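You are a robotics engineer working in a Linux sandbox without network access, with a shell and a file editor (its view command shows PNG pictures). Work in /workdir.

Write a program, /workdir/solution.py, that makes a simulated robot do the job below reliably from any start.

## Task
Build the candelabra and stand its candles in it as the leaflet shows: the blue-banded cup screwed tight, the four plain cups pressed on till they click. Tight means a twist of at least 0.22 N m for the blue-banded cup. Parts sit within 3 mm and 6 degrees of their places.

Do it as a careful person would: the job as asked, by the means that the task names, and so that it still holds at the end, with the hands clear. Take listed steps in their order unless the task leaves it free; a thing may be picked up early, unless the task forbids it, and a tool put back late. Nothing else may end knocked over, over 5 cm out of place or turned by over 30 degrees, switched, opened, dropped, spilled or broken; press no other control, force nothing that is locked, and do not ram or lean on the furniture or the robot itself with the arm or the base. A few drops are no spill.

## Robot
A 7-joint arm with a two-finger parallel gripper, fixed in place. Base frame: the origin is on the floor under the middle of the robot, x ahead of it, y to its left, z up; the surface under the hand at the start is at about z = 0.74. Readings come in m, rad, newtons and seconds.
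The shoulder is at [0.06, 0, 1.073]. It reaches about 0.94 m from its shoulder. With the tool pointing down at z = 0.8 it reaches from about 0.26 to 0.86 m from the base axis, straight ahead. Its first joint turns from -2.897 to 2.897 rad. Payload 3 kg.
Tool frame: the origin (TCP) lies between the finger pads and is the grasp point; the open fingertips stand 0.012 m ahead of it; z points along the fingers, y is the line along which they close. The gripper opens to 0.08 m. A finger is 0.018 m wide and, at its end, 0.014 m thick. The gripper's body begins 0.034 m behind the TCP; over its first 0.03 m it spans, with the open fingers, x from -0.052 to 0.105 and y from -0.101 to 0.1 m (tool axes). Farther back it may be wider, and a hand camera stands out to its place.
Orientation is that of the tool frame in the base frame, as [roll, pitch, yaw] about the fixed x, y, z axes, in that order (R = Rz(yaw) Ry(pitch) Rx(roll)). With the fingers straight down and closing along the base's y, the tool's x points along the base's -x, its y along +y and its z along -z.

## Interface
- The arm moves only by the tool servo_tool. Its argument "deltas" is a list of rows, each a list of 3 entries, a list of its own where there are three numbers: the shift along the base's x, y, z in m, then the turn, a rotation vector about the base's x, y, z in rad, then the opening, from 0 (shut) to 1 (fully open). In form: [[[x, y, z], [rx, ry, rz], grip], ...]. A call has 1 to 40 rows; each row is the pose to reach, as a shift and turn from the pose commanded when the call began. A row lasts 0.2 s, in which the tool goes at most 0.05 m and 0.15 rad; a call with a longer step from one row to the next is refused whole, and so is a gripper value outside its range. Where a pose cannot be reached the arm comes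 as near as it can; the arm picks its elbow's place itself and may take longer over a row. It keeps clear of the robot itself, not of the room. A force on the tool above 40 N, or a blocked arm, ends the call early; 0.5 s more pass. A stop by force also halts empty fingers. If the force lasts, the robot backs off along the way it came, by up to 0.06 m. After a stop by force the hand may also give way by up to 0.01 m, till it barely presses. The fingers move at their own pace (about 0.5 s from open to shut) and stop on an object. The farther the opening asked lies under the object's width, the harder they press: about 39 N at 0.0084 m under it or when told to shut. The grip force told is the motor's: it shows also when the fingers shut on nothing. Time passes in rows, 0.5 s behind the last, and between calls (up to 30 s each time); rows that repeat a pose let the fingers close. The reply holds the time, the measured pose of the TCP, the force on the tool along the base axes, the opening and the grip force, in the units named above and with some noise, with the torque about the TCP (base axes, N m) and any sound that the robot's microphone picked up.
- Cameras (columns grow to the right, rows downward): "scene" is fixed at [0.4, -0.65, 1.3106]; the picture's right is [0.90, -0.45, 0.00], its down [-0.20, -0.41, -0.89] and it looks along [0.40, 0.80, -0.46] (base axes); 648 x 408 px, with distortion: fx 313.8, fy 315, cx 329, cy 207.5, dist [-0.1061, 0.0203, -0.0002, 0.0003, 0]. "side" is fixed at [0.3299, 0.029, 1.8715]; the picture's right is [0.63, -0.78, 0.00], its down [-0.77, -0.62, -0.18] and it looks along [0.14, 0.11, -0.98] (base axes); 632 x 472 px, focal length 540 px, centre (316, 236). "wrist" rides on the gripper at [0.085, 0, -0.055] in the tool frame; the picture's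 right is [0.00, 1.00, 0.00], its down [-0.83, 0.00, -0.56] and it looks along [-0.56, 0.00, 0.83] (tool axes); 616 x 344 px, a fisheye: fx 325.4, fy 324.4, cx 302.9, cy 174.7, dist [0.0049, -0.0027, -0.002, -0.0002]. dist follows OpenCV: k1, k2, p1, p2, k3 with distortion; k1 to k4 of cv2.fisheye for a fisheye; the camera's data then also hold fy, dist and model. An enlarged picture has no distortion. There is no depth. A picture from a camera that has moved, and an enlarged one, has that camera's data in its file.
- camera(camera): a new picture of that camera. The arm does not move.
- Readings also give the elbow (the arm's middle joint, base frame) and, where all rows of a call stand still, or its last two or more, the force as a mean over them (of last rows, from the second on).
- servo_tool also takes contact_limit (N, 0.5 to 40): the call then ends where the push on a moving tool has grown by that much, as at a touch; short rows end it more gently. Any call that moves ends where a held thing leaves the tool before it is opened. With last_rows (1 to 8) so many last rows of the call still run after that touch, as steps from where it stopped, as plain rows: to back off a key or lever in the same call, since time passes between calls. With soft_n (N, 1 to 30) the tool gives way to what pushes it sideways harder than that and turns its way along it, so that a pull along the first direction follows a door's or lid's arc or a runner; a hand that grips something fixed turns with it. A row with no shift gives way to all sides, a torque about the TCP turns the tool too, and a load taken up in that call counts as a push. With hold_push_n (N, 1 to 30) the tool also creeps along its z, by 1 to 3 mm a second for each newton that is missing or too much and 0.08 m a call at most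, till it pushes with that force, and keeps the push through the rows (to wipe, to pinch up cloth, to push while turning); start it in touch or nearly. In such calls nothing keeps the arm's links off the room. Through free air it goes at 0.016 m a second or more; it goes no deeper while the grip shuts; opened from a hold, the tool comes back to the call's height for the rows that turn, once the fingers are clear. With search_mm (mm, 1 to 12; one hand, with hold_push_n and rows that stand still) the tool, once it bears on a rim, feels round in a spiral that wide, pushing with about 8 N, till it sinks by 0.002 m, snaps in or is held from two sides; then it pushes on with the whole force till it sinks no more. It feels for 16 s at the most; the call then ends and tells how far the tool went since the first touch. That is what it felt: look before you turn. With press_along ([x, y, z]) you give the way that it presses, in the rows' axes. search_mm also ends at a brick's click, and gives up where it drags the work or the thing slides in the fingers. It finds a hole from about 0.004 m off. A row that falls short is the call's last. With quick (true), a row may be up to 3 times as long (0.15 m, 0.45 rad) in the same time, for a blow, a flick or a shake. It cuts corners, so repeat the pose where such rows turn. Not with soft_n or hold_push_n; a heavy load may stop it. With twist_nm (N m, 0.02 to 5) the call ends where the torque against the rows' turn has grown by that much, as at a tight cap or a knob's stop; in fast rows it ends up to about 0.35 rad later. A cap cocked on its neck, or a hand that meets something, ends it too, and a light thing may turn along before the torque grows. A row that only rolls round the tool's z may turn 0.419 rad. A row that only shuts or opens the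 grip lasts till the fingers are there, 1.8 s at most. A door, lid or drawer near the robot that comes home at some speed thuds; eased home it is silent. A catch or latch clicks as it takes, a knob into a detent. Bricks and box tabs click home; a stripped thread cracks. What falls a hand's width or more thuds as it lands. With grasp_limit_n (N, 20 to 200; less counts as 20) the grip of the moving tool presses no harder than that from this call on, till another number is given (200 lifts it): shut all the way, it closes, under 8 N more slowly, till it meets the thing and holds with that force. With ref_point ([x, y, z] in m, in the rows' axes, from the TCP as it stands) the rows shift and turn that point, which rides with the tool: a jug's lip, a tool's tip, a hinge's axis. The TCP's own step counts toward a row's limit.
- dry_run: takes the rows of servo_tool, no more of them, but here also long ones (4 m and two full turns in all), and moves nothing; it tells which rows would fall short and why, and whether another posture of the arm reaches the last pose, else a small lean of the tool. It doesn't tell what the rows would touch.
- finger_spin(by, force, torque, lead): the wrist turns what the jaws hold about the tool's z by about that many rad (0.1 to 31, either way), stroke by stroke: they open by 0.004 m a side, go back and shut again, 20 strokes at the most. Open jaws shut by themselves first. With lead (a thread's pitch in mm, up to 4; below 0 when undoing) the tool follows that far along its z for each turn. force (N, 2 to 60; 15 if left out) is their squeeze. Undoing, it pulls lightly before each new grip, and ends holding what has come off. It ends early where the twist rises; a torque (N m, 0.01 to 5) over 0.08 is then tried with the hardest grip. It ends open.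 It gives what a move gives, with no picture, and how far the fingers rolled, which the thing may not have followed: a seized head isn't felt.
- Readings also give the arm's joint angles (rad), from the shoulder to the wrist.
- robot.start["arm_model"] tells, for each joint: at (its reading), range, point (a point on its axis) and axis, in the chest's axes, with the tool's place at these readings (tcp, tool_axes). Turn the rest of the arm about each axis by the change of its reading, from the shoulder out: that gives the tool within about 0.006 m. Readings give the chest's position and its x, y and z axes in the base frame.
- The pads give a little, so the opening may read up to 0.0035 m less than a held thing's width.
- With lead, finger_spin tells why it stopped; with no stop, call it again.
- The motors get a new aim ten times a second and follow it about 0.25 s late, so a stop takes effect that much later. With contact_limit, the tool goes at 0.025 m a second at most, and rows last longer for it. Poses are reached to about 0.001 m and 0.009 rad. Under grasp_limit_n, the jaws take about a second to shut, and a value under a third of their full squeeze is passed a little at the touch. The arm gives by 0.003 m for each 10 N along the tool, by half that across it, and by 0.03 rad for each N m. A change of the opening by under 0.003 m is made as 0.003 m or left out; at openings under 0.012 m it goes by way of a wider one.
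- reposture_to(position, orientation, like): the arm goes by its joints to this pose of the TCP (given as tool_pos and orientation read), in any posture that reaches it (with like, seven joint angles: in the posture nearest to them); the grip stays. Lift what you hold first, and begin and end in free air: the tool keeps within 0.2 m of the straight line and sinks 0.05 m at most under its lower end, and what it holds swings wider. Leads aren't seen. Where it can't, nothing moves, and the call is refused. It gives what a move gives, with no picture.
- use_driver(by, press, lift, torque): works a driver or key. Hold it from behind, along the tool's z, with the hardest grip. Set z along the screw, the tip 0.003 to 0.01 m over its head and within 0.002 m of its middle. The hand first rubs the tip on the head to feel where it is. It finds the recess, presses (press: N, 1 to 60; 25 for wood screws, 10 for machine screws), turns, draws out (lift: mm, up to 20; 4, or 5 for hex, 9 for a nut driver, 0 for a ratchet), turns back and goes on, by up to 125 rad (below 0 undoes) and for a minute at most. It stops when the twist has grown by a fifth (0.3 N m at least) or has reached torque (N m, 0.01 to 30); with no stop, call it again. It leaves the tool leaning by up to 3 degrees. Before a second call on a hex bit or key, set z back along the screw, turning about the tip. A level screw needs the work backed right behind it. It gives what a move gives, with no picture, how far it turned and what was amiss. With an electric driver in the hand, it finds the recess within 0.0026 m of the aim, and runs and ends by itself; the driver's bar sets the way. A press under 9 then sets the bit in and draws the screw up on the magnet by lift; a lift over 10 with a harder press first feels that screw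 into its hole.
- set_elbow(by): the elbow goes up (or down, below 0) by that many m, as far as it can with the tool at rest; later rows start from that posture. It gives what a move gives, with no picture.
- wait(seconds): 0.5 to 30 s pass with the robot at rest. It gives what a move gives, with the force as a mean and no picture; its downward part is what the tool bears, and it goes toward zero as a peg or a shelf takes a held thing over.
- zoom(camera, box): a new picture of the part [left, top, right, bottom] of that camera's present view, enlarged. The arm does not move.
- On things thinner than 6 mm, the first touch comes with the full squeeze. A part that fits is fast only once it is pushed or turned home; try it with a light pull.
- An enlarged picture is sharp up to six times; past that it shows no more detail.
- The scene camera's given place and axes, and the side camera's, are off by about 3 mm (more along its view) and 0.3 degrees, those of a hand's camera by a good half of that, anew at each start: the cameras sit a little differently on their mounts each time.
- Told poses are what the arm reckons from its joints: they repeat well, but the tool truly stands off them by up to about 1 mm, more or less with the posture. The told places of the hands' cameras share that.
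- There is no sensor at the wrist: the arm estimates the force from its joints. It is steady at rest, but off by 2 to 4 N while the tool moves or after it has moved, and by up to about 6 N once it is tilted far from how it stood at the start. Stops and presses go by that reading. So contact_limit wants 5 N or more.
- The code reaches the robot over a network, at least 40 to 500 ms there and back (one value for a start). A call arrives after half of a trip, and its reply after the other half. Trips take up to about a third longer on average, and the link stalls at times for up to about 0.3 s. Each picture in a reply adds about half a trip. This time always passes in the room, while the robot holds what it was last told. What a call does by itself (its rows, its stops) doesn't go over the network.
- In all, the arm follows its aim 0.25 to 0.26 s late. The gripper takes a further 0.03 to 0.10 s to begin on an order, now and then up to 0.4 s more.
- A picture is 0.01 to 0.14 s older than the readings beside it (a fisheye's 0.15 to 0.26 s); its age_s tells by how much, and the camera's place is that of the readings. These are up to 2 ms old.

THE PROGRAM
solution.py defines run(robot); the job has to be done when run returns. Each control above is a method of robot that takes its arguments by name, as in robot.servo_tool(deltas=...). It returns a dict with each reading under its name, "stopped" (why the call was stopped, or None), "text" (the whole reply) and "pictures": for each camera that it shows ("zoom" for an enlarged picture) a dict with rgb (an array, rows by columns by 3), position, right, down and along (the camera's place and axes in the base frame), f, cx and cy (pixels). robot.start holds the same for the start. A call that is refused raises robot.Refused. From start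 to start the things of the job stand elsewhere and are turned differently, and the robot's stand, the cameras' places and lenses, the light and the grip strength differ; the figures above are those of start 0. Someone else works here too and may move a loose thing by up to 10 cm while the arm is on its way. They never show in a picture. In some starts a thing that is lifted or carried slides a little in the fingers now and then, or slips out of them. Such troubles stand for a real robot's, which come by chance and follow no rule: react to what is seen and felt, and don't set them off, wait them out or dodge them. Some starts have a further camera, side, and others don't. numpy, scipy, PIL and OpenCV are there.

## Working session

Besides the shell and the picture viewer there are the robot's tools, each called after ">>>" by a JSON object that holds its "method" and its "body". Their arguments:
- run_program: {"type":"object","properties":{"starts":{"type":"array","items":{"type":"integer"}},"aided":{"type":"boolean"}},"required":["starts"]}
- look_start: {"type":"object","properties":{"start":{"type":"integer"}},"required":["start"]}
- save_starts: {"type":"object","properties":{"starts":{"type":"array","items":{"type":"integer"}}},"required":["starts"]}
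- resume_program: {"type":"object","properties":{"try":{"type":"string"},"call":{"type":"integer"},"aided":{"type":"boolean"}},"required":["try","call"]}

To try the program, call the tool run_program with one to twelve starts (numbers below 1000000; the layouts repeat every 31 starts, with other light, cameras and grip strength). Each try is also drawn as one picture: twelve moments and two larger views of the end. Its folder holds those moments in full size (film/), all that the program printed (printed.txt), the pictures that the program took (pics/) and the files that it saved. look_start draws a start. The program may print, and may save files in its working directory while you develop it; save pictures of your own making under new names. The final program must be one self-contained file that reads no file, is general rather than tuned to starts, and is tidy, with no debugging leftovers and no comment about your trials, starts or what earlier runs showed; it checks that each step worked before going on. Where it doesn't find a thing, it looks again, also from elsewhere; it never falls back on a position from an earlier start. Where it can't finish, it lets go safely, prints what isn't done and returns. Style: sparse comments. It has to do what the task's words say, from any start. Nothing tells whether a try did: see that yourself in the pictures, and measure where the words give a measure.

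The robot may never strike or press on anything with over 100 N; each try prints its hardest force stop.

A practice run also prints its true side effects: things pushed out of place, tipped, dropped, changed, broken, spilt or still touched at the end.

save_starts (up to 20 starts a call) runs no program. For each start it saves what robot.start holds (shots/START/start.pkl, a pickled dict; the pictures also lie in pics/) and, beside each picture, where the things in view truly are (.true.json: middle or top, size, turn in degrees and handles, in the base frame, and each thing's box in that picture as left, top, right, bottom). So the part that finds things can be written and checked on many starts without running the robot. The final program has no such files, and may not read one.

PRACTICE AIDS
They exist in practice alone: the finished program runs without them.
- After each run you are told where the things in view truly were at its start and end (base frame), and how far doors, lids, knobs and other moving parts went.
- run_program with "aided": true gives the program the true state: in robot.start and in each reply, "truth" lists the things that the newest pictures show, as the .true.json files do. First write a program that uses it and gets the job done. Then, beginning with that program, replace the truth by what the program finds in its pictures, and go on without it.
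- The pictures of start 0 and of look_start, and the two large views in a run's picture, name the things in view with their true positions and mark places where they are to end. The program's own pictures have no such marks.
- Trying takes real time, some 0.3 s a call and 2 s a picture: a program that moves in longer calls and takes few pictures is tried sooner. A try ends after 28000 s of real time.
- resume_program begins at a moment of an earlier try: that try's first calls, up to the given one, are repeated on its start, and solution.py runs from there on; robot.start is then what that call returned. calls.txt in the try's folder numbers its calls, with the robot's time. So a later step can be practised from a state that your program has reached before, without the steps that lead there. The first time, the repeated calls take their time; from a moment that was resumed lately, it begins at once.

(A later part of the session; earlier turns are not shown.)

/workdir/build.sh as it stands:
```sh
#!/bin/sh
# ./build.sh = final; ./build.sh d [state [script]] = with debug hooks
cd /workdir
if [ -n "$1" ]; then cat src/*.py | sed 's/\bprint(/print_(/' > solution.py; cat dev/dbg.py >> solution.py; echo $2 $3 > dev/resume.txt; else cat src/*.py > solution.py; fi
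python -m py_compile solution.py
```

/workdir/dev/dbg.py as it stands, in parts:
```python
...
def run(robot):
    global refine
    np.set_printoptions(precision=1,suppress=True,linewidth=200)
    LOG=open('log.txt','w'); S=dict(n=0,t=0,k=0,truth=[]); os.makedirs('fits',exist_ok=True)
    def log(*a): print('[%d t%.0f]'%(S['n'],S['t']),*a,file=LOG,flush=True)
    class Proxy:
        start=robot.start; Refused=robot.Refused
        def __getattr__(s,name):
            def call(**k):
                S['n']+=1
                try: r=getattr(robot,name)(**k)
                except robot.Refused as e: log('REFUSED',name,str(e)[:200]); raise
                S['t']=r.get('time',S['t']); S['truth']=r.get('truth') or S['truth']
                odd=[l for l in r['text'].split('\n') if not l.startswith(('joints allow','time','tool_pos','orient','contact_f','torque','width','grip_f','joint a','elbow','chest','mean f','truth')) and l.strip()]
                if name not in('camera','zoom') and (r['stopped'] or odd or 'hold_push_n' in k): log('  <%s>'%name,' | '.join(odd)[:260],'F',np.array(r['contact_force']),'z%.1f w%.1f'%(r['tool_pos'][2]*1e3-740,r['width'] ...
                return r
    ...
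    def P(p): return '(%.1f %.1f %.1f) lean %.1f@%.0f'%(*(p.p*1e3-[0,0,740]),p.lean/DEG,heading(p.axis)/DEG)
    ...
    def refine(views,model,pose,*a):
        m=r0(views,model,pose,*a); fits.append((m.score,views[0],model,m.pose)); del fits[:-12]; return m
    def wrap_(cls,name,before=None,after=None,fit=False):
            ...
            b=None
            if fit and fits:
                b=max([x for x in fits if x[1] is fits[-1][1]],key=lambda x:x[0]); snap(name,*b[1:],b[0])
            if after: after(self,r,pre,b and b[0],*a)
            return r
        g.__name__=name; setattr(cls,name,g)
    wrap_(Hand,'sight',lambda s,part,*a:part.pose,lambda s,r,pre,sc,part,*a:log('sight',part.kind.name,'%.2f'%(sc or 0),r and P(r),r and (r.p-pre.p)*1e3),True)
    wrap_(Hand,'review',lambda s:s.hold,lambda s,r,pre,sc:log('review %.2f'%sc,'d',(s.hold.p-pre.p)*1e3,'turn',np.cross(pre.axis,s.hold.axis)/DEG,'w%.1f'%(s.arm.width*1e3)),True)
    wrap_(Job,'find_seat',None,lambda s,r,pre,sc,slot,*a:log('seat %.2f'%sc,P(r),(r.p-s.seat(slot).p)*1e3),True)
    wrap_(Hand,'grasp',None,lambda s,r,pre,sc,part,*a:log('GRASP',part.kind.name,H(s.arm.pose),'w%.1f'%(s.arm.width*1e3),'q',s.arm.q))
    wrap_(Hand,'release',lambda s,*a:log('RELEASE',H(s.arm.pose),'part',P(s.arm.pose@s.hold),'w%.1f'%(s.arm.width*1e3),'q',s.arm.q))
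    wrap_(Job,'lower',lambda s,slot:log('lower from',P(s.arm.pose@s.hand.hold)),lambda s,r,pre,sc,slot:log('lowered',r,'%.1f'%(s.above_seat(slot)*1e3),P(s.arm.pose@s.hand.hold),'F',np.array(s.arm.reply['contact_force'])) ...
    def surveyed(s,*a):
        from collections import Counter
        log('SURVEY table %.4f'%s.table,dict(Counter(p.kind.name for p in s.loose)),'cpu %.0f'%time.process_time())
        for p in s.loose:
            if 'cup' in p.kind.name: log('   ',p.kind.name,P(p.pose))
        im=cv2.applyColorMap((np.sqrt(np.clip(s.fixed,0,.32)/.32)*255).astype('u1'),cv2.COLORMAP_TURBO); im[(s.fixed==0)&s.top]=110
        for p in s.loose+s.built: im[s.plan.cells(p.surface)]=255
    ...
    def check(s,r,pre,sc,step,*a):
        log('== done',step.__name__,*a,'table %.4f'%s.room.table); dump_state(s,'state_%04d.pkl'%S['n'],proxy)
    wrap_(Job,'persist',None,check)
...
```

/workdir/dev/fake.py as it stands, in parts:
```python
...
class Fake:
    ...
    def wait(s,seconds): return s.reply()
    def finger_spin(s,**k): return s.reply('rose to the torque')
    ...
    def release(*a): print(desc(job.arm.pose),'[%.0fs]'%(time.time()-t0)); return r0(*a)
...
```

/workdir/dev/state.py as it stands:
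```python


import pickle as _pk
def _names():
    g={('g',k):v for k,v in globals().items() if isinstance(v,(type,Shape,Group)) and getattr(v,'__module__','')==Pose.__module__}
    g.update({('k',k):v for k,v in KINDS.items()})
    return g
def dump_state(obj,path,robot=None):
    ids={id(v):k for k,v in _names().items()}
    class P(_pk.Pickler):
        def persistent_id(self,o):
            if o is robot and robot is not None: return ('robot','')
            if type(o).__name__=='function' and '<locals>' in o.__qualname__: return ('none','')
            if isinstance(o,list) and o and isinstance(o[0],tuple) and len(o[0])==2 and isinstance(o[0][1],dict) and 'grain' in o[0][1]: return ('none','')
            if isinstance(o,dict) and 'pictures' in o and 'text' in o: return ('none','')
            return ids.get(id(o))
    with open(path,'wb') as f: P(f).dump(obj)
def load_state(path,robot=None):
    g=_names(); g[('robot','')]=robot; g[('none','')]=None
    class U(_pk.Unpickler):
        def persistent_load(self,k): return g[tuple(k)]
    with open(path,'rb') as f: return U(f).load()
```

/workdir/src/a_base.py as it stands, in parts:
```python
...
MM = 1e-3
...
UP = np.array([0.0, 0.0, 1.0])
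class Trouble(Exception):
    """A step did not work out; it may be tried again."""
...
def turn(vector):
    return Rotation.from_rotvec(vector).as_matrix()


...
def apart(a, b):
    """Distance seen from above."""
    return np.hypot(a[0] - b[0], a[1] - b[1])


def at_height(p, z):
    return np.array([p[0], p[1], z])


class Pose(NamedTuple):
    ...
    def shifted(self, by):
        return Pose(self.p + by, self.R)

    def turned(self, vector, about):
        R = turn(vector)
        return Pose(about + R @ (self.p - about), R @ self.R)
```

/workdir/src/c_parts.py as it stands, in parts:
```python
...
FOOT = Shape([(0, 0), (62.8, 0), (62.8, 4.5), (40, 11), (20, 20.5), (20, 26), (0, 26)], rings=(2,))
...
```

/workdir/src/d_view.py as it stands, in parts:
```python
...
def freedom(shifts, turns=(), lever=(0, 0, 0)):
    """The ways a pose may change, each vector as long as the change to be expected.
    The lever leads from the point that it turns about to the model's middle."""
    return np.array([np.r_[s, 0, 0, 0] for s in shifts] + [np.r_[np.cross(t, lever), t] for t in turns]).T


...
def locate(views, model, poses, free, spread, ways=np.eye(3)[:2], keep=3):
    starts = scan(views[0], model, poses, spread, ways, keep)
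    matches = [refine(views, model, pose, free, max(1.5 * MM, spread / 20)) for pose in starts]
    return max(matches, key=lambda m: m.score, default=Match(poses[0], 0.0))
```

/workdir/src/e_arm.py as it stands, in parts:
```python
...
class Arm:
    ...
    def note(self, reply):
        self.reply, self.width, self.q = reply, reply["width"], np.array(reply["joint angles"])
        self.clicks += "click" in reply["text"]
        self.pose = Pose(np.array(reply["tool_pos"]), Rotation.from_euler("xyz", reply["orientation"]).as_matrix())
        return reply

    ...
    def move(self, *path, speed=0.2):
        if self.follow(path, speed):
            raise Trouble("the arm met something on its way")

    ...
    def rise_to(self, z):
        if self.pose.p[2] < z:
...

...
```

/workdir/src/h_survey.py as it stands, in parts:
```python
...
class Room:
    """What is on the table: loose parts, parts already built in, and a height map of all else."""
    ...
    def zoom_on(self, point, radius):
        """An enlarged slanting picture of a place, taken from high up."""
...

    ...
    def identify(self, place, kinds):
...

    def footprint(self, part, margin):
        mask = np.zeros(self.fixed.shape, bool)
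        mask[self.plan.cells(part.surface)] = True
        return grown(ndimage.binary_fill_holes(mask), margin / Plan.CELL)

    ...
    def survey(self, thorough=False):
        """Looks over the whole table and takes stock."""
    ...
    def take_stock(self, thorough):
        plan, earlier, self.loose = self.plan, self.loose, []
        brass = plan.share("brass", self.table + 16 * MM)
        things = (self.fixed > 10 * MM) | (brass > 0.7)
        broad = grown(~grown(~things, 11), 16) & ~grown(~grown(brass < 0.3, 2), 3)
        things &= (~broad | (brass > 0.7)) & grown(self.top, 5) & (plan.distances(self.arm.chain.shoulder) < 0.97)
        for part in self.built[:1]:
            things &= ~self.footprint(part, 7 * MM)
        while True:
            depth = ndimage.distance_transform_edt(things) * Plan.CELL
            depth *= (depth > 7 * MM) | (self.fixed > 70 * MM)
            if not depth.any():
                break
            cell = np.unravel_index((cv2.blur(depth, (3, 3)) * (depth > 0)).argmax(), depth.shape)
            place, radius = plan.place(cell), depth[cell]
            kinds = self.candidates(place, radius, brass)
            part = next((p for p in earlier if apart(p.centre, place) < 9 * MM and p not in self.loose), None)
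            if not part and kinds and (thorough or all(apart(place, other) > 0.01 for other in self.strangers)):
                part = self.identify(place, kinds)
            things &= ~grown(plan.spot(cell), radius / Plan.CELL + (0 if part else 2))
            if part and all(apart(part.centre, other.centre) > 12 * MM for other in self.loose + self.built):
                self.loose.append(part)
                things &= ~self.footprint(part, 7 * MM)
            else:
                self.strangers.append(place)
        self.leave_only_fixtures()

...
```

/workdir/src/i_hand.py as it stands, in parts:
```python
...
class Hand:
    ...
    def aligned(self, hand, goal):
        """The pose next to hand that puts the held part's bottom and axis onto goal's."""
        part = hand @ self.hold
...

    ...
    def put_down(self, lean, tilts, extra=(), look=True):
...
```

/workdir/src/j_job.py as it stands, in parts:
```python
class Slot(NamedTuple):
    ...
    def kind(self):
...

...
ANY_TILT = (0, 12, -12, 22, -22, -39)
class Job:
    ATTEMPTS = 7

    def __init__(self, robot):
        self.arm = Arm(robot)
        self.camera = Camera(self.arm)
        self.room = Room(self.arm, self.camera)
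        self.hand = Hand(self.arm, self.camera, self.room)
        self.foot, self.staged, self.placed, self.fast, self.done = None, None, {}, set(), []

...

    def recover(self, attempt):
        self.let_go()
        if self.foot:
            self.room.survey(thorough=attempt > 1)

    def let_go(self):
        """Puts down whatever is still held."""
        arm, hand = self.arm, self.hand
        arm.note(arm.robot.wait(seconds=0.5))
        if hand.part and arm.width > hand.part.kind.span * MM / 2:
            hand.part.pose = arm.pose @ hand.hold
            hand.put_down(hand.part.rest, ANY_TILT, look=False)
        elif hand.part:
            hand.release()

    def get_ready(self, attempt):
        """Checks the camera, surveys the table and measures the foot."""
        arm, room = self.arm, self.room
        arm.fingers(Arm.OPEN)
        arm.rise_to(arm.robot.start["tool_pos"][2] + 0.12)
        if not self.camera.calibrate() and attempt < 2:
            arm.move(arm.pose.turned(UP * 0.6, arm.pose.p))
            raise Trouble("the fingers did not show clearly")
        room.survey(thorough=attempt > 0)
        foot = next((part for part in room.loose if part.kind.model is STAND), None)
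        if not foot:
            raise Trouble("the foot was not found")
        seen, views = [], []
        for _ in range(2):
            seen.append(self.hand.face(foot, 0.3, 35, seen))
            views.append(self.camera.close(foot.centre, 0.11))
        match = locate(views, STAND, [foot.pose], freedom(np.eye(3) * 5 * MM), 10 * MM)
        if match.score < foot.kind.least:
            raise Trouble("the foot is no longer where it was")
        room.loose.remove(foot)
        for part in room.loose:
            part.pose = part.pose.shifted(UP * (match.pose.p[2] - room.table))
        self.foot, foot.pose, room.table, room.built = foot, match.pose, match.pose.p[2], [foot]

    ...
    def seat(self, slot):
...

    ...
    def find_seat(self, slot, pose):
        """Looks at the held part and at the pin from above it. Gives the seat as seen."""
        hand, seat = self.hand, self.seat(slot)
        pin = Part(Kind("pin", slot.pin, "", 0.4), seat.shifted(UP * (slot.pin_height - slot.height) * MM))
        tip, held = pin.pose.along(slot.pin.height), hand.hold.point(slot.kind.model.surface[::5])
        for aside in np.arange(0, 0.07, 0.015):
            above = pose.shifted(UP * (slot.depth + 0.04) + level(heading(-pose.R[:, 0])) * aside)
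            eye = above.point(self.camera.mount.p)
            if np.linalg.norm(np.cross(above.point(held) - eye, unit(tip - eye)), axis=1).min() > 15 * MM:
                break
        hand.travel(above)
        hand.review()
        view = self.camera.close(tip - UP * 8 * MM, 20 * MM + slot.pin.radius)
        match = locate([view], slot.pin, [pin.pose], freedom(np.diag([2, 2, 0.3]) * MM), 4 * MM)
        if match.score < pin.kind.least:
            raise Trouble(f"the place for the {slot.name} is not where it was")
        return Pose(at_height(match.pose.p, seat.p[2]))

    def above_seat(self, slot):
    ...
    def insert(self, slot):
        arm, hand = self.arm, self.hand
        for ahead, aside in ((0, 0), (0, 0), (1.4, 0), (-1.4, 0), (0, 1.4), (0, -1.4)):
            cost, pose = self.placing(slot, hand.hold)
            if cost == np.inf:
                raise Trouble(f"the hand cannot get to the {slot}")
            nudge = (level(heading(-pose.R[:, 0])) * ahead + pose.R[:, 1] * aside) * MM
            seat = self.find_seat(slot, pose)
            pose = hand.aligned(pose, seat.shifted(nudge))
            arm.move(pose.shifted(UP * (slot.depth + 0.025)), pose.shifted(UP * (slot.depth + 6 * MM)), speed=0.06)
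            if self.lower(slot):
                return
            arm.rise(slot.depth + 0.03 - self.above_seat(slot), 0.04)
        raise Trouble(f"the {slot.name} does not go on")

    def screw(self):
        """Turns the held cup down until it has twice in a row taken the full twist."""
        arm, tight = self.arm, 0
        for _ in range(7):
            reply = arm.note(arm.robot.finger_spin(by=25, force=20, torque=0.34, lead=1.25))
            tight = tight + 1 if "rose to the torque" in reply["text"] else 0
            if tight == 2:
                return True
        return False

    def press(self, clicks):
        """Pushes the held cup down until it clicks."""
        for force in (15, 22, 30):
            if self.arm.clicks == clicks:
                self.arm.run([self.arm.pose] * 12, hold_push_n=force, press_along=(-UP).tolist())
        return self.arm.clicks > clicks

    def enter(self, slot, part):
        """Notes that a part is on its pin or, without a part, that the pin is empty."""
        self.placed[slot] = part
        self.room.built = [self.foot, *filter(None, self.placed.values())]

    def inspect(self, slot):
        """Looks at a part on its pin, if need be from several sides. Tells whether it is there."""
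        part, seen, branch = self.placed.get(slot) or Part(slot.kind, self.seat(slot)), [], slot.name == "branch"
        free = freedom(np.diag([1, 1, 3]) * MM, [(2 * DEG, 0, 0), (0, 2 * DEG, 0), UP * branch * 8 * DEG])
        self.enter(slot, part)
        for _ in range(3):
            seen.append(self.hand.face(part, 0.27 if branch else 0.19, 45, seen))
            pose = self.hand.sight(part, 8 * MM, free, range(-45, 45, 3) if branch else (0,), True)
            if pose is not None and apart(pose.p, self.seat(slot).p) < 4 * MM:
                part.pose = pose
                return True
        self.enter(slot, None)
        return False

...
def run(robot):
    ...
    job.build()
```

```bash
cd /workdir && cut -c1-220 runs/028_start2/log.txt
```

```text
[229 t420] sight ball 0.90 (429.6 285.3 1.0) lean 0.3@78 [0.6 0.6 0. ]
[232 t427] GRASP ball (430.0 284.8 21.6) f165 t-0 w36.3 q [ 0.5  0.5  0.2  2.5 -0.3  0.2 -2. ]
[233 t427] force 27.4 0.0363 [(None, None)]
[234 t428] after wait 27.9 0.0363
[236 t430] z 24.4 27.9 0.0363 [(None, None)]
[238 t432] z 27.5 28.1 0.0363 [(None, None)]
[240 t433] z 31.0 28.1 0.0363 [(None, None)]
[242 t435] z 36.4 28.2 0.0363 [(None, None)]
[244 t436] z 41.7 27.6 0.0363 [(None, None)]
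[246 t438] z 51.4 28.3 0.0363 [(None, None)]
[248 t440] z 71.5 27.5 0.0363 [(None, None)]
[249 t443] RELEASE (430.0 284.7 21.4) f165 t-0 part (430.1 284.6 1.4) lean 0.5@126 w36.3 q [ 0.4  0.5  0.2  2.5 -0.3  0.2 -2. ]
[253 t448] sight ball 0.92 (429.5 284.9 0.6) lean 0.2@133 [-0.6  0.3  0.2]
[256 t455] GRASP ball (429.3 285.1 20.6) f165 t-0 w36.6 q [ 0.5  0.5  0.2  2.5 -0.3  0.2 -2. ]
[257 t455] force 28.2 0.0366 [(None, None)]
[258 t457] after wait 27.9 0.0366
[260 t458] z 24.0 28.4 0.0366 [(None, None)]
[262 t460] z 26.8 27.6 0.0366 [(None, None)]
[264 t462] z 30.2 28.3 0.0366 [(None, None)]
[266 t463] z 35.7 28.3 0.0366 [(None, None)]
[268 t465] z 40.9 27.9 0.0366 [(None, None)]
[270 t466] z 51.2 28.2 0.0366 [(None, None)]
[272 t468] z 70.3 27.7 0.0366 [(None, None)]
[273 t471] RELEASE (428.7 285.3 20.8) f165 t-0 part (428.8 285.2 0.8) lean 0.5@113 w36.6 q [ 0.4  0.5  0.2  2.5 -0.3  0.2 -2. ]
[277 t477] sight ball 0.92 (428.8 285.3 0.5) lean 0.1@115 [ 0.   0.2 -0. ]
[280 t484] GRASP ball (428.4 284.6 19.8) f165 t0 w36.6 q [ 0.4  0.5  0.2  2.5 -0.3  0.2 -2. ]
[281 t484] force 27.7 0.0366 [(None, None)]
[282 t486] after wait 28.1 0.0366
[284 t487] z 23.2 27.8 0.0366 [(None, None)]
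[286 t489] z 26.6 28.2 0.0366 [(None, None)]
[288 t490] z 30.4 27.7 0.0366 [(None, None)]
[290 t492] z 35.3 28.7 0.0366 [(None, None)]
[292 t494] z 40.1 28.2 0.0366 [(None, None)]
[294 t495] z 49.9 28.2 0.0366 [(None, None)]
[296 t497] z 70.1 27.9 0.0366 [(None, None)]
[297 t500] RELEASE (428.7 285.3 20.5) f165 t0 part (428.6 285.3 0.5) lean 0.3@23 w36.6 q [ 0.4  0.5  0.2  2.5 -0.3  0.2 -2. ]
[301 t505] sight ball 0.90 (429.5 284.8 0.5) lean 0.1@119 [ 0.9 -0.4  0.1]
[304 t512] GRASP ball (429.4 284.6 20.6) f165 t-0 w36.6 q [ 0.4  0.5  0.2  2.5 -0.3  0.2 -2. ]
[305 t512] force 28.0 0.0366 [(None, None)]
[306 t514] after wait 27.8 0.0366
[308 t516] z 24.0 28.1 0.0366 [(None, None)]
[310 t517] z 26.5 28.2 0.0366 [(None, None)]
[312 t519] z 30.5 27.6 0.0366 [(None, None)]
[314 t520] z 36.0 28.0 0.0366 [(None, None)]
[316 t522] z 40.7 27.9 0.0366 [(None, None)]
[318 t524] z 50.4 27.7 0.0366 [(None, None)]
[320 t526] z 70.8 27.9 0.0366 [(None, None)]
[321 t528] RELEASE (429.4 284.8 20.9) f165 t-0 part (429.4 284.8 0.9) lean 0.2@-142 w36.6 q [ 0.4  0.5  0.2  2.5 -0.3  0.2 -2. ]
```

```bash
cd /workdir
python - <<'EOF'
p='src/j_job.py'; s=open(p).read()
def rep(a,b):
    global s
    assert s.count(a)==1,(s.count(a),a); s=s.replace(a,b)
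rep('ATTEMPTS = 7','ATTEMPTS = 9')
a=s.index('    def recover(self, attempt):'); b=s.index('    def get_ready(')
s=s[:a]+'''    def recover(self, attempt):
        """Frees the hand and finds out how things lie now."""
        lost = self.let_go()
        if self.foot and not (lost and self.room.find_again(lost)):
            self.follow_foot()
            self.room.survey(thorough=attempt > 1)

    def let_go(self):
        """Puts down whatever is still held. Gives the part that has slipped out, if any."""
        arm, hand = self.arm, self.hand
        arm.note(arm.robot.wait(seconds=0.5))
        if hand.part and arm.width < hand.part.kind.span * MM / 2:
            return hand.release()
        if hand.part:
            hand.part.pose = arm.pose @ hand.hold
            hand.put_down(hand.part.rest, ANY_TILT, look=False)
        return None

    def drift(self, by):
        """Notes that the candelabra has slid over the table."""
        for part in self.room.built:
            part.pose = part.pose.shifted(at_height(by, 0))

    def follow_foot(self):
        self.arm.rise_to(self.room.table + Room.SAFE)
        view = self.room.zoom_on(self.foot.pose.p, 0.18)
        free = freedom(np.eye(3)[:2] * 5 * MM)
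        if view and refine([view], FOOT, self.foot.pose, free, 4 * MM).score < 0.3:
            match = locate([view], FOOT, [self.foot.pose], free, 0.11)
            if match.score > 0.45:
                self.drift(match.pose.p - self.foot.pose.p)

'''+s[b:]
rep('''freedom(np.diag([2, 2, 0.3]) * MM), 4 * MM)
        if match.score < pin.kind.least:
            raise Trouble(f"the place for the {slot.name} is not where it was")
        return Pose(at_height(match.pose.p, seat.p[2]))
''','''freedom(np.diag([2, 2, 0.3]) * MM), 7 * MM)
        if match.score < pin.kind.least:
            raise Trouble(f"the place for the {slot.name} is not where it was")
        self.drift(match.pose.p - seat.p)
''')
rep('''"""Looks at the held part and at the pin from above it. Gives the seat as seen."""''','''"""Looks at the held part, and at the pin from above it."""''')
rep('''            seat = self.find_seat(slot, pose)
            pose = hand.aligned(pose, seat.shifted(nudge))''','''            self.find_seat(slot, pose)
            pose = hand.aligned(pose, self.seat(slot).shifted(nudge))''')
a=s.index('    def screw(self):'); b=s.index('    def enter(')
s=s[:a]+'''    def screw(self):
        """Turns the held cup down until it has twice in a row taken the full twist."""
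        arm, start, tight = self.arm, self.arm.pose, 0
        start = start.turned(UP * (arm.q[6] + 1.2), start.p) if arm.q[6] < -1.2 else start
        for _ in range(9):
            z = np.clip(arm.pose.p[2], start.p[2] - 7 * MM, start.p[2])
            if arm.width > self.hand.part.kind.span * MM + 5 * MM:
                back = np.linspace(0, arm.q[6] + 1.2, 6)[1:]
                arm.opening = arm.width
                arm.move(*(Pose(at_height(start.p, z), turn(UP * angle) @ arm.pose.R) for angle in back))
            reply = arm.note(arm.robot.finger_spin(by=10, force=25, torque=0.34, lead=1.25))
            tight = tight + 1 if "rose to the torque" in reply["text"] else 0
            if tight == 2:
                return True
        return False

    def press(self, clicks):
        """Pushes the held cup down, harder and harder, until it clicks."""
        arm = self.arm
        for force in (12, 15, 18, 21, 24, 27, 31):
            if arm.clicks == clicks:
                arm.run([arm.pose] * 8, hold_push_n=force, press_along=(-UP).tolist())
        arm.run([arm.pose] * 6, hold_push_n=4, press_along=(-UP).tolist())
        return arm.clicks > clicks

'''+s[b:]
rep('''        start = start.turned(UP * (arm.q[6] + 1.2), start.p) if arm.q[6] < -1.2 else start
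''','')
rep('''            if pose is not None and apart(pose.p, self.seat(slot).p) < 4 * MM:
                part.pose = pose''','''            if pose is not None and apart(pose.p, self.seat(slot).p) < 6 * MM:
                self.drift((pose.p - self.seat(slot).p) * ("cup" in slot.name))
                part.pose = pose''')
open(p,'w').write(s)

p='src/e_arm.py'; s=open(p).read()
rep('''        self.clicks += "click" in reply["text"]''','''        self.clicks += any(sound in reply["text"] for sound in ("snap", "click"))''')
open(p,'w').write(s)

p='src/h_survey.py'; s=open(p).read()
rep('''    def footprint(self, part, margin):''','''    def add(self, part):
        """Takes a part into the stock, unless it is known already."""
        new = bool(part) and all(apart(part.centre, other.centre) > 12 * MM for other in self.loose + self.built)
        self.loose += [part] * new
        return new

    def find_again(self, lost):
        """Looks for a part below where it fell."""
        self.arm.rise_to(self.table + self.SAFE)
        return self.add(self.identify(at_height(lost.centre, 0), [lost.kind]))

    def footprint(self, part, margin):''')
rep('''            if part and all(apart(part.centre, other.centre) > 12 * MM for other in self.loose + self.built):
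                self.loose.append(part)
''','''            if self.add(part):
''')
open(p,'w').write(s)
p='dev/dbg.py'; s=open(p).read()
rep('''wrap_(Job,'find_seat',None,lambda s,r,pre,sc,slot,*a:log('seat %.2f'%sc,P(r),(r.p-s.seat(slot).p)*1e3),True)''','''wrap_(Job,'find_seat',lambda s,slot,*a:s.seat(slot),lambda s,r,pre,sc,slot,*a:log('seat %.2f'%sc,P(s.seat(slot)),(s.seat(slot).p-pre.p)*1e3),True)
    wrap_(Room,'find_again',None,lambda s,r,pre,sc,lost:log('find_again',r,r and P(s.loose[-1].pose)),True)
    wrap_(Job,'follow_foot',lambda s:s.foot.pose,lambda s,r,pre,sc:log('follow_foot',sc,(s.foot.pose.p-pre.p)*1e3),True)''')
rep("""or 'hold_push_n' in k): log('  <%s>'%name,' | '.join(odd)[:260],'F',np.array(r['contact_force']),'z%.1f w%.1f'%(r['tool_pos'][2]*1e3-740,r['width']*1e3))""",
"""or 'hold_push_n' in k): log('  <%s>'%name,' | '.join(odd).replace("the force on the tool changed by as much as was asked; the commanded pose now lies on the row's line, as far along as the tool got",'touch')[:260],'F',np.array(r['contact_force']),'z%.1f w%.1f'%(r['tool_pos'][2]*1e3-740,r['width']*1e3),np.array(r['joint angles']) if name=='finger_spin' else '')""")
rep("""'w%.1f'%(s.arm.width*1e3),'q',s.arm.q))
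    wrap_(Hand,'release'""","""'w%.1f %.0fN'%(s.arm.width*1e3,s.arm.reply['grip_force']),'q',s.arm.q))
    wrap_(Hand,'release'""")
rep("log('== done',step.__name__,*a,'table %.4f'%s.room.table)","log('== done',step.__name__,*a,'real %.0f cpu %.0f'%(time.time()-T0,time.process_time()))")
rep("    LOG=open(","    T0=time.time(); LOG=open(")
open(p,'w').write(s)
EOF
./build.sh d
```

```text
(no output)
```

>>> {"method": "run_program", "body": {"starts": [0,1,2,3], "aided": true}}

```text
start 0: the program ran to its end; ended at 1789 s after 819 calls; force stops 0; side effects: none; picture: runs/029_start0/film.png
truly, at the start (base frame, m): candelabra foot middle [0.506, 0.229, 0.834], turned 52.0 degrees; china stem middle [0.679, -0.179, 0.775], turned -27.0 degrees; brass collar middle [0.274, 0.164, 0.747], turned -10.0 degrees; four-armed branch middle [0.582, 0.012, 0.765], turned -48.0 degrees; china ball middle [0.428, 0.095, 0.756], turned 6.0 degrees; drip pan middle [0.175, 0.404, 0.765], turned -45.0 degrees; blue taper candle middle [0.793, 0.054, 0.796], turned -48.0 degrees; drip pan middle [0.237, 0.343, 0.765], turned -45.0 degrees; blue taper candle middle [0.828, 0.014, 0.796], turned -48.0 degrees; drip pan middle [0.298, 0.281, 0.765], turned -45.0 degrees; blue taper candle middle [0.863, -0.025, 0.796], turned -48.0 degrees; drip pan middle [0.261, 0.429, 0.765], turned -45.0 degrees; blue taper candle middle [0.722, 0.133, 0.796], turned -48.0 degrees; drip pan middle [0.323, 0.367, 0.765], turned -45.0 degrees; cream taper candle middle [0.757, 0.093, 0.796], turned -48.0 degrees; plain brass cup middle [0.383, 0.588, 0.754], turned 131.0 degrees
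truly, at the end (base frame, m): candelabra foot middle [0.506, 0.229, 0.834], turned 52.0 degrees; china stem middle [0.505, 0.229, 0.803], turned -30.0 degrees; brass collar middle [0.506, 0.229, 0.845], turned -12.0 degrees; four-armed branch middle [0.506, 0.228, 0.861], turned -17.0 degrees; china ball middle [0.507, 0.229, 0.898], turned 3.0 degrees; drip pan middle [0.422, 0.255, 0.877], turned -39.0 degrees; blue taper candle middle [0.533, 0.312, 0.943], turned -45.0 degrees; drip pan middle [0.48, 0.144, 0.877], turned -10.0 degrees; blue taper candle middle [0.48, 0.144, 0.943], turned -44.0 degrees; drip pan middle [0.59, 0.202, 0.877], turned -53.0 degrees; blue taper candle middle [0.59, 0.202, 0.943], turned -48.0 degrees; drip pan middle [0.532, 0.312, 0.877], turned -86.0 degrees; blue taper candle middle [0.422, 0.254, 0.943], turned -43.0 degrees; drip pan middle [0.506, 0.229, 0.919], turned -48.0 degrees; cream taper candle middle [0.506, 0.228, 0.985], turned -54.0 degrees; plain brass cup middle [0.532, 0.312, 0.895], turned -137.0 degrees
[217] branch in the middle: the branch is no longer where it was
[308] branch in the middle: the part slipped out of the fingers
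[478] plain cup on arm 1: the part slipped out of the fingers

start 1: the program ran to its end; ended at 1402 s after 625 calls; force stops 0; side effects: cand cup2 is still touched; cand cup4 is still touched; picture: runs/029_start1/film.png
truly, at the start (base frame, m): candelabra foot middle [0.454, 0.297, 0.834], turned -133.0 degrees; china stem middle [0.796, -0.032, 0.775], turned -27.0 degrees; brass collar middle [0.354, 0.209, 0.747], turned 113.0 degrees; four-armed branch middle [0.644, 0.055, 0.765], turned 1.0 degrees; china ball middle [0.42, 0.178, 0.756], turned -80.0 degrees; drip pan middle [0.149, 0.438, 0.765], turned -44.0 degrees; blue taper candle middle [0.723, 0.26, 0.796], turned -39.0 degrees; drip pan middle [0.212, 0.377, 0.765], turned -44.0 degrees; blue taper candle middle [0.764, 0.226, 0.796], turned -39.0 degrees; drip pan middle [0.275, 0.317, 0.765], turned -44.0 degrees; blue taper candle middle [0.805, 0.192, 0.796], turned -39.0 degrees; drip pan middle [0.234, 0.464, 0.765], turned -44.0 degrees; blue taper candle middle [0.641, 0.327, 0.796], turned -39.0 degrees; drip pan middle [0.298, 0.403, 0.765], turned -44.0 degrees; cream taper candle middle [0.682, 0.293, 0.796], turned -39.0 degrees; plain brass cup middle [0.311, 0.599, 0.754], turned -143.0 degrees
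truly, at the end (base frame, m): candelabra foot middle [0.456, 0.298, 0.834], turned -131.0 degrees; china stem middle [0.456, 0.299, 0.803], turned -18.0 degrees; four-armed branch middle [0.456, 0.298, 0.861], turned -6.0 degrees; china ball middle [0.456, 0.299, 0.898], turned -75.0 degrees; drip pan middle [0.455, 0.298, 0.919], turned -35.0 degrees; blue taper candle middle [0.723, 0.26, 0.796], turned -39.0 degrees; drip pan middle [0.369, 0.309, 0.877], turned -26.0 degrees; blue taper candle middle [0.764, 0.226, 0.796], turned -39.0 degrees; drip pan middle [0.446, 0.212, 0.877], turned -58.0 degrees; blue taper candle middle [0.805, 0.192, 0.796], turned -39.0 degrees; drip pan middle [0.544, 0.289, 0.877], turned -10.0 degrees; blue taper candle middle [0.641, 0.327, 0.796], turned -39.0 degrees; drip pan middle [0.465, 0.386, 0.877], turned 32.0 degrees; cream taper candle middle [0.682, 0.293, 0.796], turned -39.0 degrees; plain brass cup middle [0.368, 0.308, 0.895], turned -131.0 degrees; plain brass cup middle [0.543, 0.289, 0.895], turned 51.0 degrees
[151] the foot is no longer where it was
[609] plain cup on arm 4: the arm met something on its way
[611] plain cup on arm 4: the arm met something on its way
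[613] plain cup on arm 4: the arm met something on its way
[615] plain cup on arm 4: the arm met something on its way
[617] plain cup on arm 4: the arm met something on its way
[619] plain cup on arm 4: the arm met something on its way
[621] plain cup on arm 4: the arm met something on its way
[623] plain cup on arm 4: the arm met something on its way
[625] plain cup on arm 4: the arm met something on its way
STOP 625 Trouble('too many attempts') ['           ~^^^^^^^^^^^^^', '  File "solution.py", line 1370, in persist', '    raise Trouble("too many attempts")']

start 2: the program ran to its end; ended at 1744 s after 819 calls; force stops 0; side effects: none; picture: runs/029_start2/film.png
truly, at the start (base frame, m): candelabra foot middle [0.537, 0.437, 0.834], turned -7.0 degrees; china stem middle [0.716, -0.009, 0.775], turned 73.0 degrees; brass collar middle [0.384, 0.384, 0.747], turned 120.0 degrees; four-armed branch middle [0.612, 0.159, 0.765], turned 0.0 degrees; china ball middle [0.429, 0.285, 0.756], turned 168.0 degrees; drip pan middle [0.138, 0.597, 0.765], turned -52.0 degrees; blue taper candle middle [0.76, 0.288, 0.796], turned -35.0 degrees; drip pan middle [0.192, 0.529, 0.765], turned -52.0 degrees; blue taper candle middle [0.803, 0.258, 0.796], turned -35.0 degrees; drip pan middle [0.246, 0.461, 0.765], turned -52.0 degrees; blue taper candle middle [0.847, 0.228, 0.796], turned -35.0 degrees; drip pan middle [0.226, 0.612, 0.765], turned -52.0 degrees; blue taper candle middle [0.672, 0.348, 0.796], turned -35.0 degrees; drip pan middle [0.281, 0.543, 0.765], turned -52.0 degrees; cream taper candle middle [0.716, 0.318, 0.796], turned -35.0 degrees; plain brass cup middle [0.405, 0.461, 0.754], turned 172.0 degrees
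truly, at the end (base frame, m): candelabra foot middle [0.537, 0.437, 0.834], turned -8.0 degrees; china stem middle [0.537, 0.437, 0.803], turned 105.0 degrees; brass collar middle [0.538, 0.437, 0.845], turned 122.0 degrees; four-armed branch middle [0.538, 0.438, 0.861], turned -4.0 degrees; china ball middle [0.537, 0.437, 0.898], turned 165.0 degrees; drip pan middle [0.538, 0.437, 0.919], turned -55.0 degrees; blue taper candle middle [0.545, 0.525, 0.943], turned -32.0 degrees; drip pan middle [0.45, 0.444, 0.877], turned -78.0 degrees; blue taper candle middle [0.531, 0.35, 0.943], turned -28.0 degrees; drip pan middle [0.625, 0.431, 0.877], turned 15.0 degrees; blue taper candle middle [0.626, 0.431, 0.943], turned -42.0 degrees; drip pan middle [0.545, 0.525, 0.877], turned -29.0 degrees; blue taper candle middle [0.45, 0.444, 0.943], turned -31.0 degrees; drip pan middle [0.531, 0.349, 0.877], turned -45.0 degrees; cream taper candle middle [0.537, 0.437, 0.985], turned -37.0 degrees; plain brass cup middle [0.45, 0.444, 0.895], turned 158.0 degrees
[169] the part slipped out of the fingers
[271] stem in the middle: a pose was out of reach

start 3: the program ran to its end; ended at 5058 s after 2723 calls; force stops 0; side effects: none; picture: runs/029_start3/film.png
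truly, at the start (base frame, m): candelabra foot middle [0.45, 0.397, 0.834], turned -30.0 degrees; china stem middle [0.829, 0.267, 0.775], turned -103.0 degrees; brass collar middle [-0.004, 0.515, 0.747], turned -138.0 degrees; four-armed branch middle [0.511, 0.167, 0.765], turned -127.0 degrees; china ball middle [0.333, 0.31, 0.756], turned 43.0 degrees; drip pan middle [0.069, 0.581, 0.765], turned -45.0 degrees; blue taper candle middle [0.689, 0.244, 0.796], turned -45.0 degrees; drip pan middle [0.131, 0.52, 0.765], turned -45.0 degrees; blue taper candle middle [0.727, 0.207, 0.796], turned -45.0 degrees; drip pan middle [0.192, 0.458, 0.765], turned -45.0 degrees; blue taper candle middle [0.764, 0.169, 0.796], turned -45.0 degrees; drip pan middle [0.155, 0.606, 0.765], turned -45.0 degrees; blue taper candle middle [0.614, 0.319, 0.796], turned -45.0 degrees; drip pan middle [0.217, 0.544, 0.765], turned -45.0 degrees; cream taper candle middle [0.652, 0.282, 0.796], turned -45.0 degrees; plain brass cup middle [0.155, 0.691, 0.762], turned 106.0 degrees
truly, at the end (base frame, m): candelabra foot middle [0.451, 0.397, 0.834], turned -30.0 degrees; china stem middle [0.45, 0.397, 0.803], turned -118.0 degrees; brass collar middle [0.451, 0.397, 0.845], turned -126.0 degrees; four-armed branch middle [0.451, 0.397, 0.861], turned -90.0 degrees; china ball middle [0.451, 0.397, 0.898], turned 85.0 degrees; drip pan middle [0.539, 0.397, 0.877], turned -80.0 degrees; blue taper candle middle [0.689, 0.244, 0.796], turned -45.0 degrees; drip pan middle [0.363, 0.396, 0.877], turned -23.0 degrees; blue taper candle middle [0.727, 0.207, 0.796], turned -45.0 degrees; drip pan middle [0.451, 0.396, 0.919], turned -44.0 degrees; blue taper candle middle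 [0.451, 0.485, 0.943], turned -40.0 degrees; drip pan middle [0.45, 0.309, 0.877], turned -60.0 degrees; blue taper candle middle [0.614, 0.319, 0.796], turned -45.0 degrees; drip pan middle [0.451, 0.484, 0.877], turned -54.0 degrees; cream taper candle middle [0.652, 0.282, 0.796], turned -45.0 degrees; plain brass cup middle [0.539, 0.397, 0.895], turned 140.0 degrees
[178] the foot is no longer where it was
[341] stem in the middle: it is not home yet
[418] stem in the middle: the stem cannot be gripped
[536] collar in the middle: it is not home yet
[624] collar in the middle: it is not home yet
[775] branch in the middle: it is not home yet
[971] pan on arm 3: it is not home yet
[1059] pan on arm 3: it is not home yet
[1192] pan on arm 3: it is not home yet
[1455] plain cup on arm 4: the part slipped out of the fingers
[1545] plain cup on arm 4: the fingers missed the plain cup
[1728] blue candle on arm 1: it is not home yet
[1819] blue candle on arm 1: it is not home yet
[1946] blue candle on arm 1: it is not home yet
[2088] blue candle on arm 1: it is not home yet
[2215] blue candle on arm 1: it is not home yet
[2330] blue candle on arm 1: it is not home yet
[2478] blue candle on arm 1: it is not home yet
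[2593] blue candle on arm 1: it is not home yet
[2723] blue candle on arm 1: it is not home yet
STOP 2723 Trouble('too many attempts') ['           ~^^^^^^^^^^^^^', '  File "solution.py", line 1370, in persist', '    raise Trouble("too many attempts")']
```

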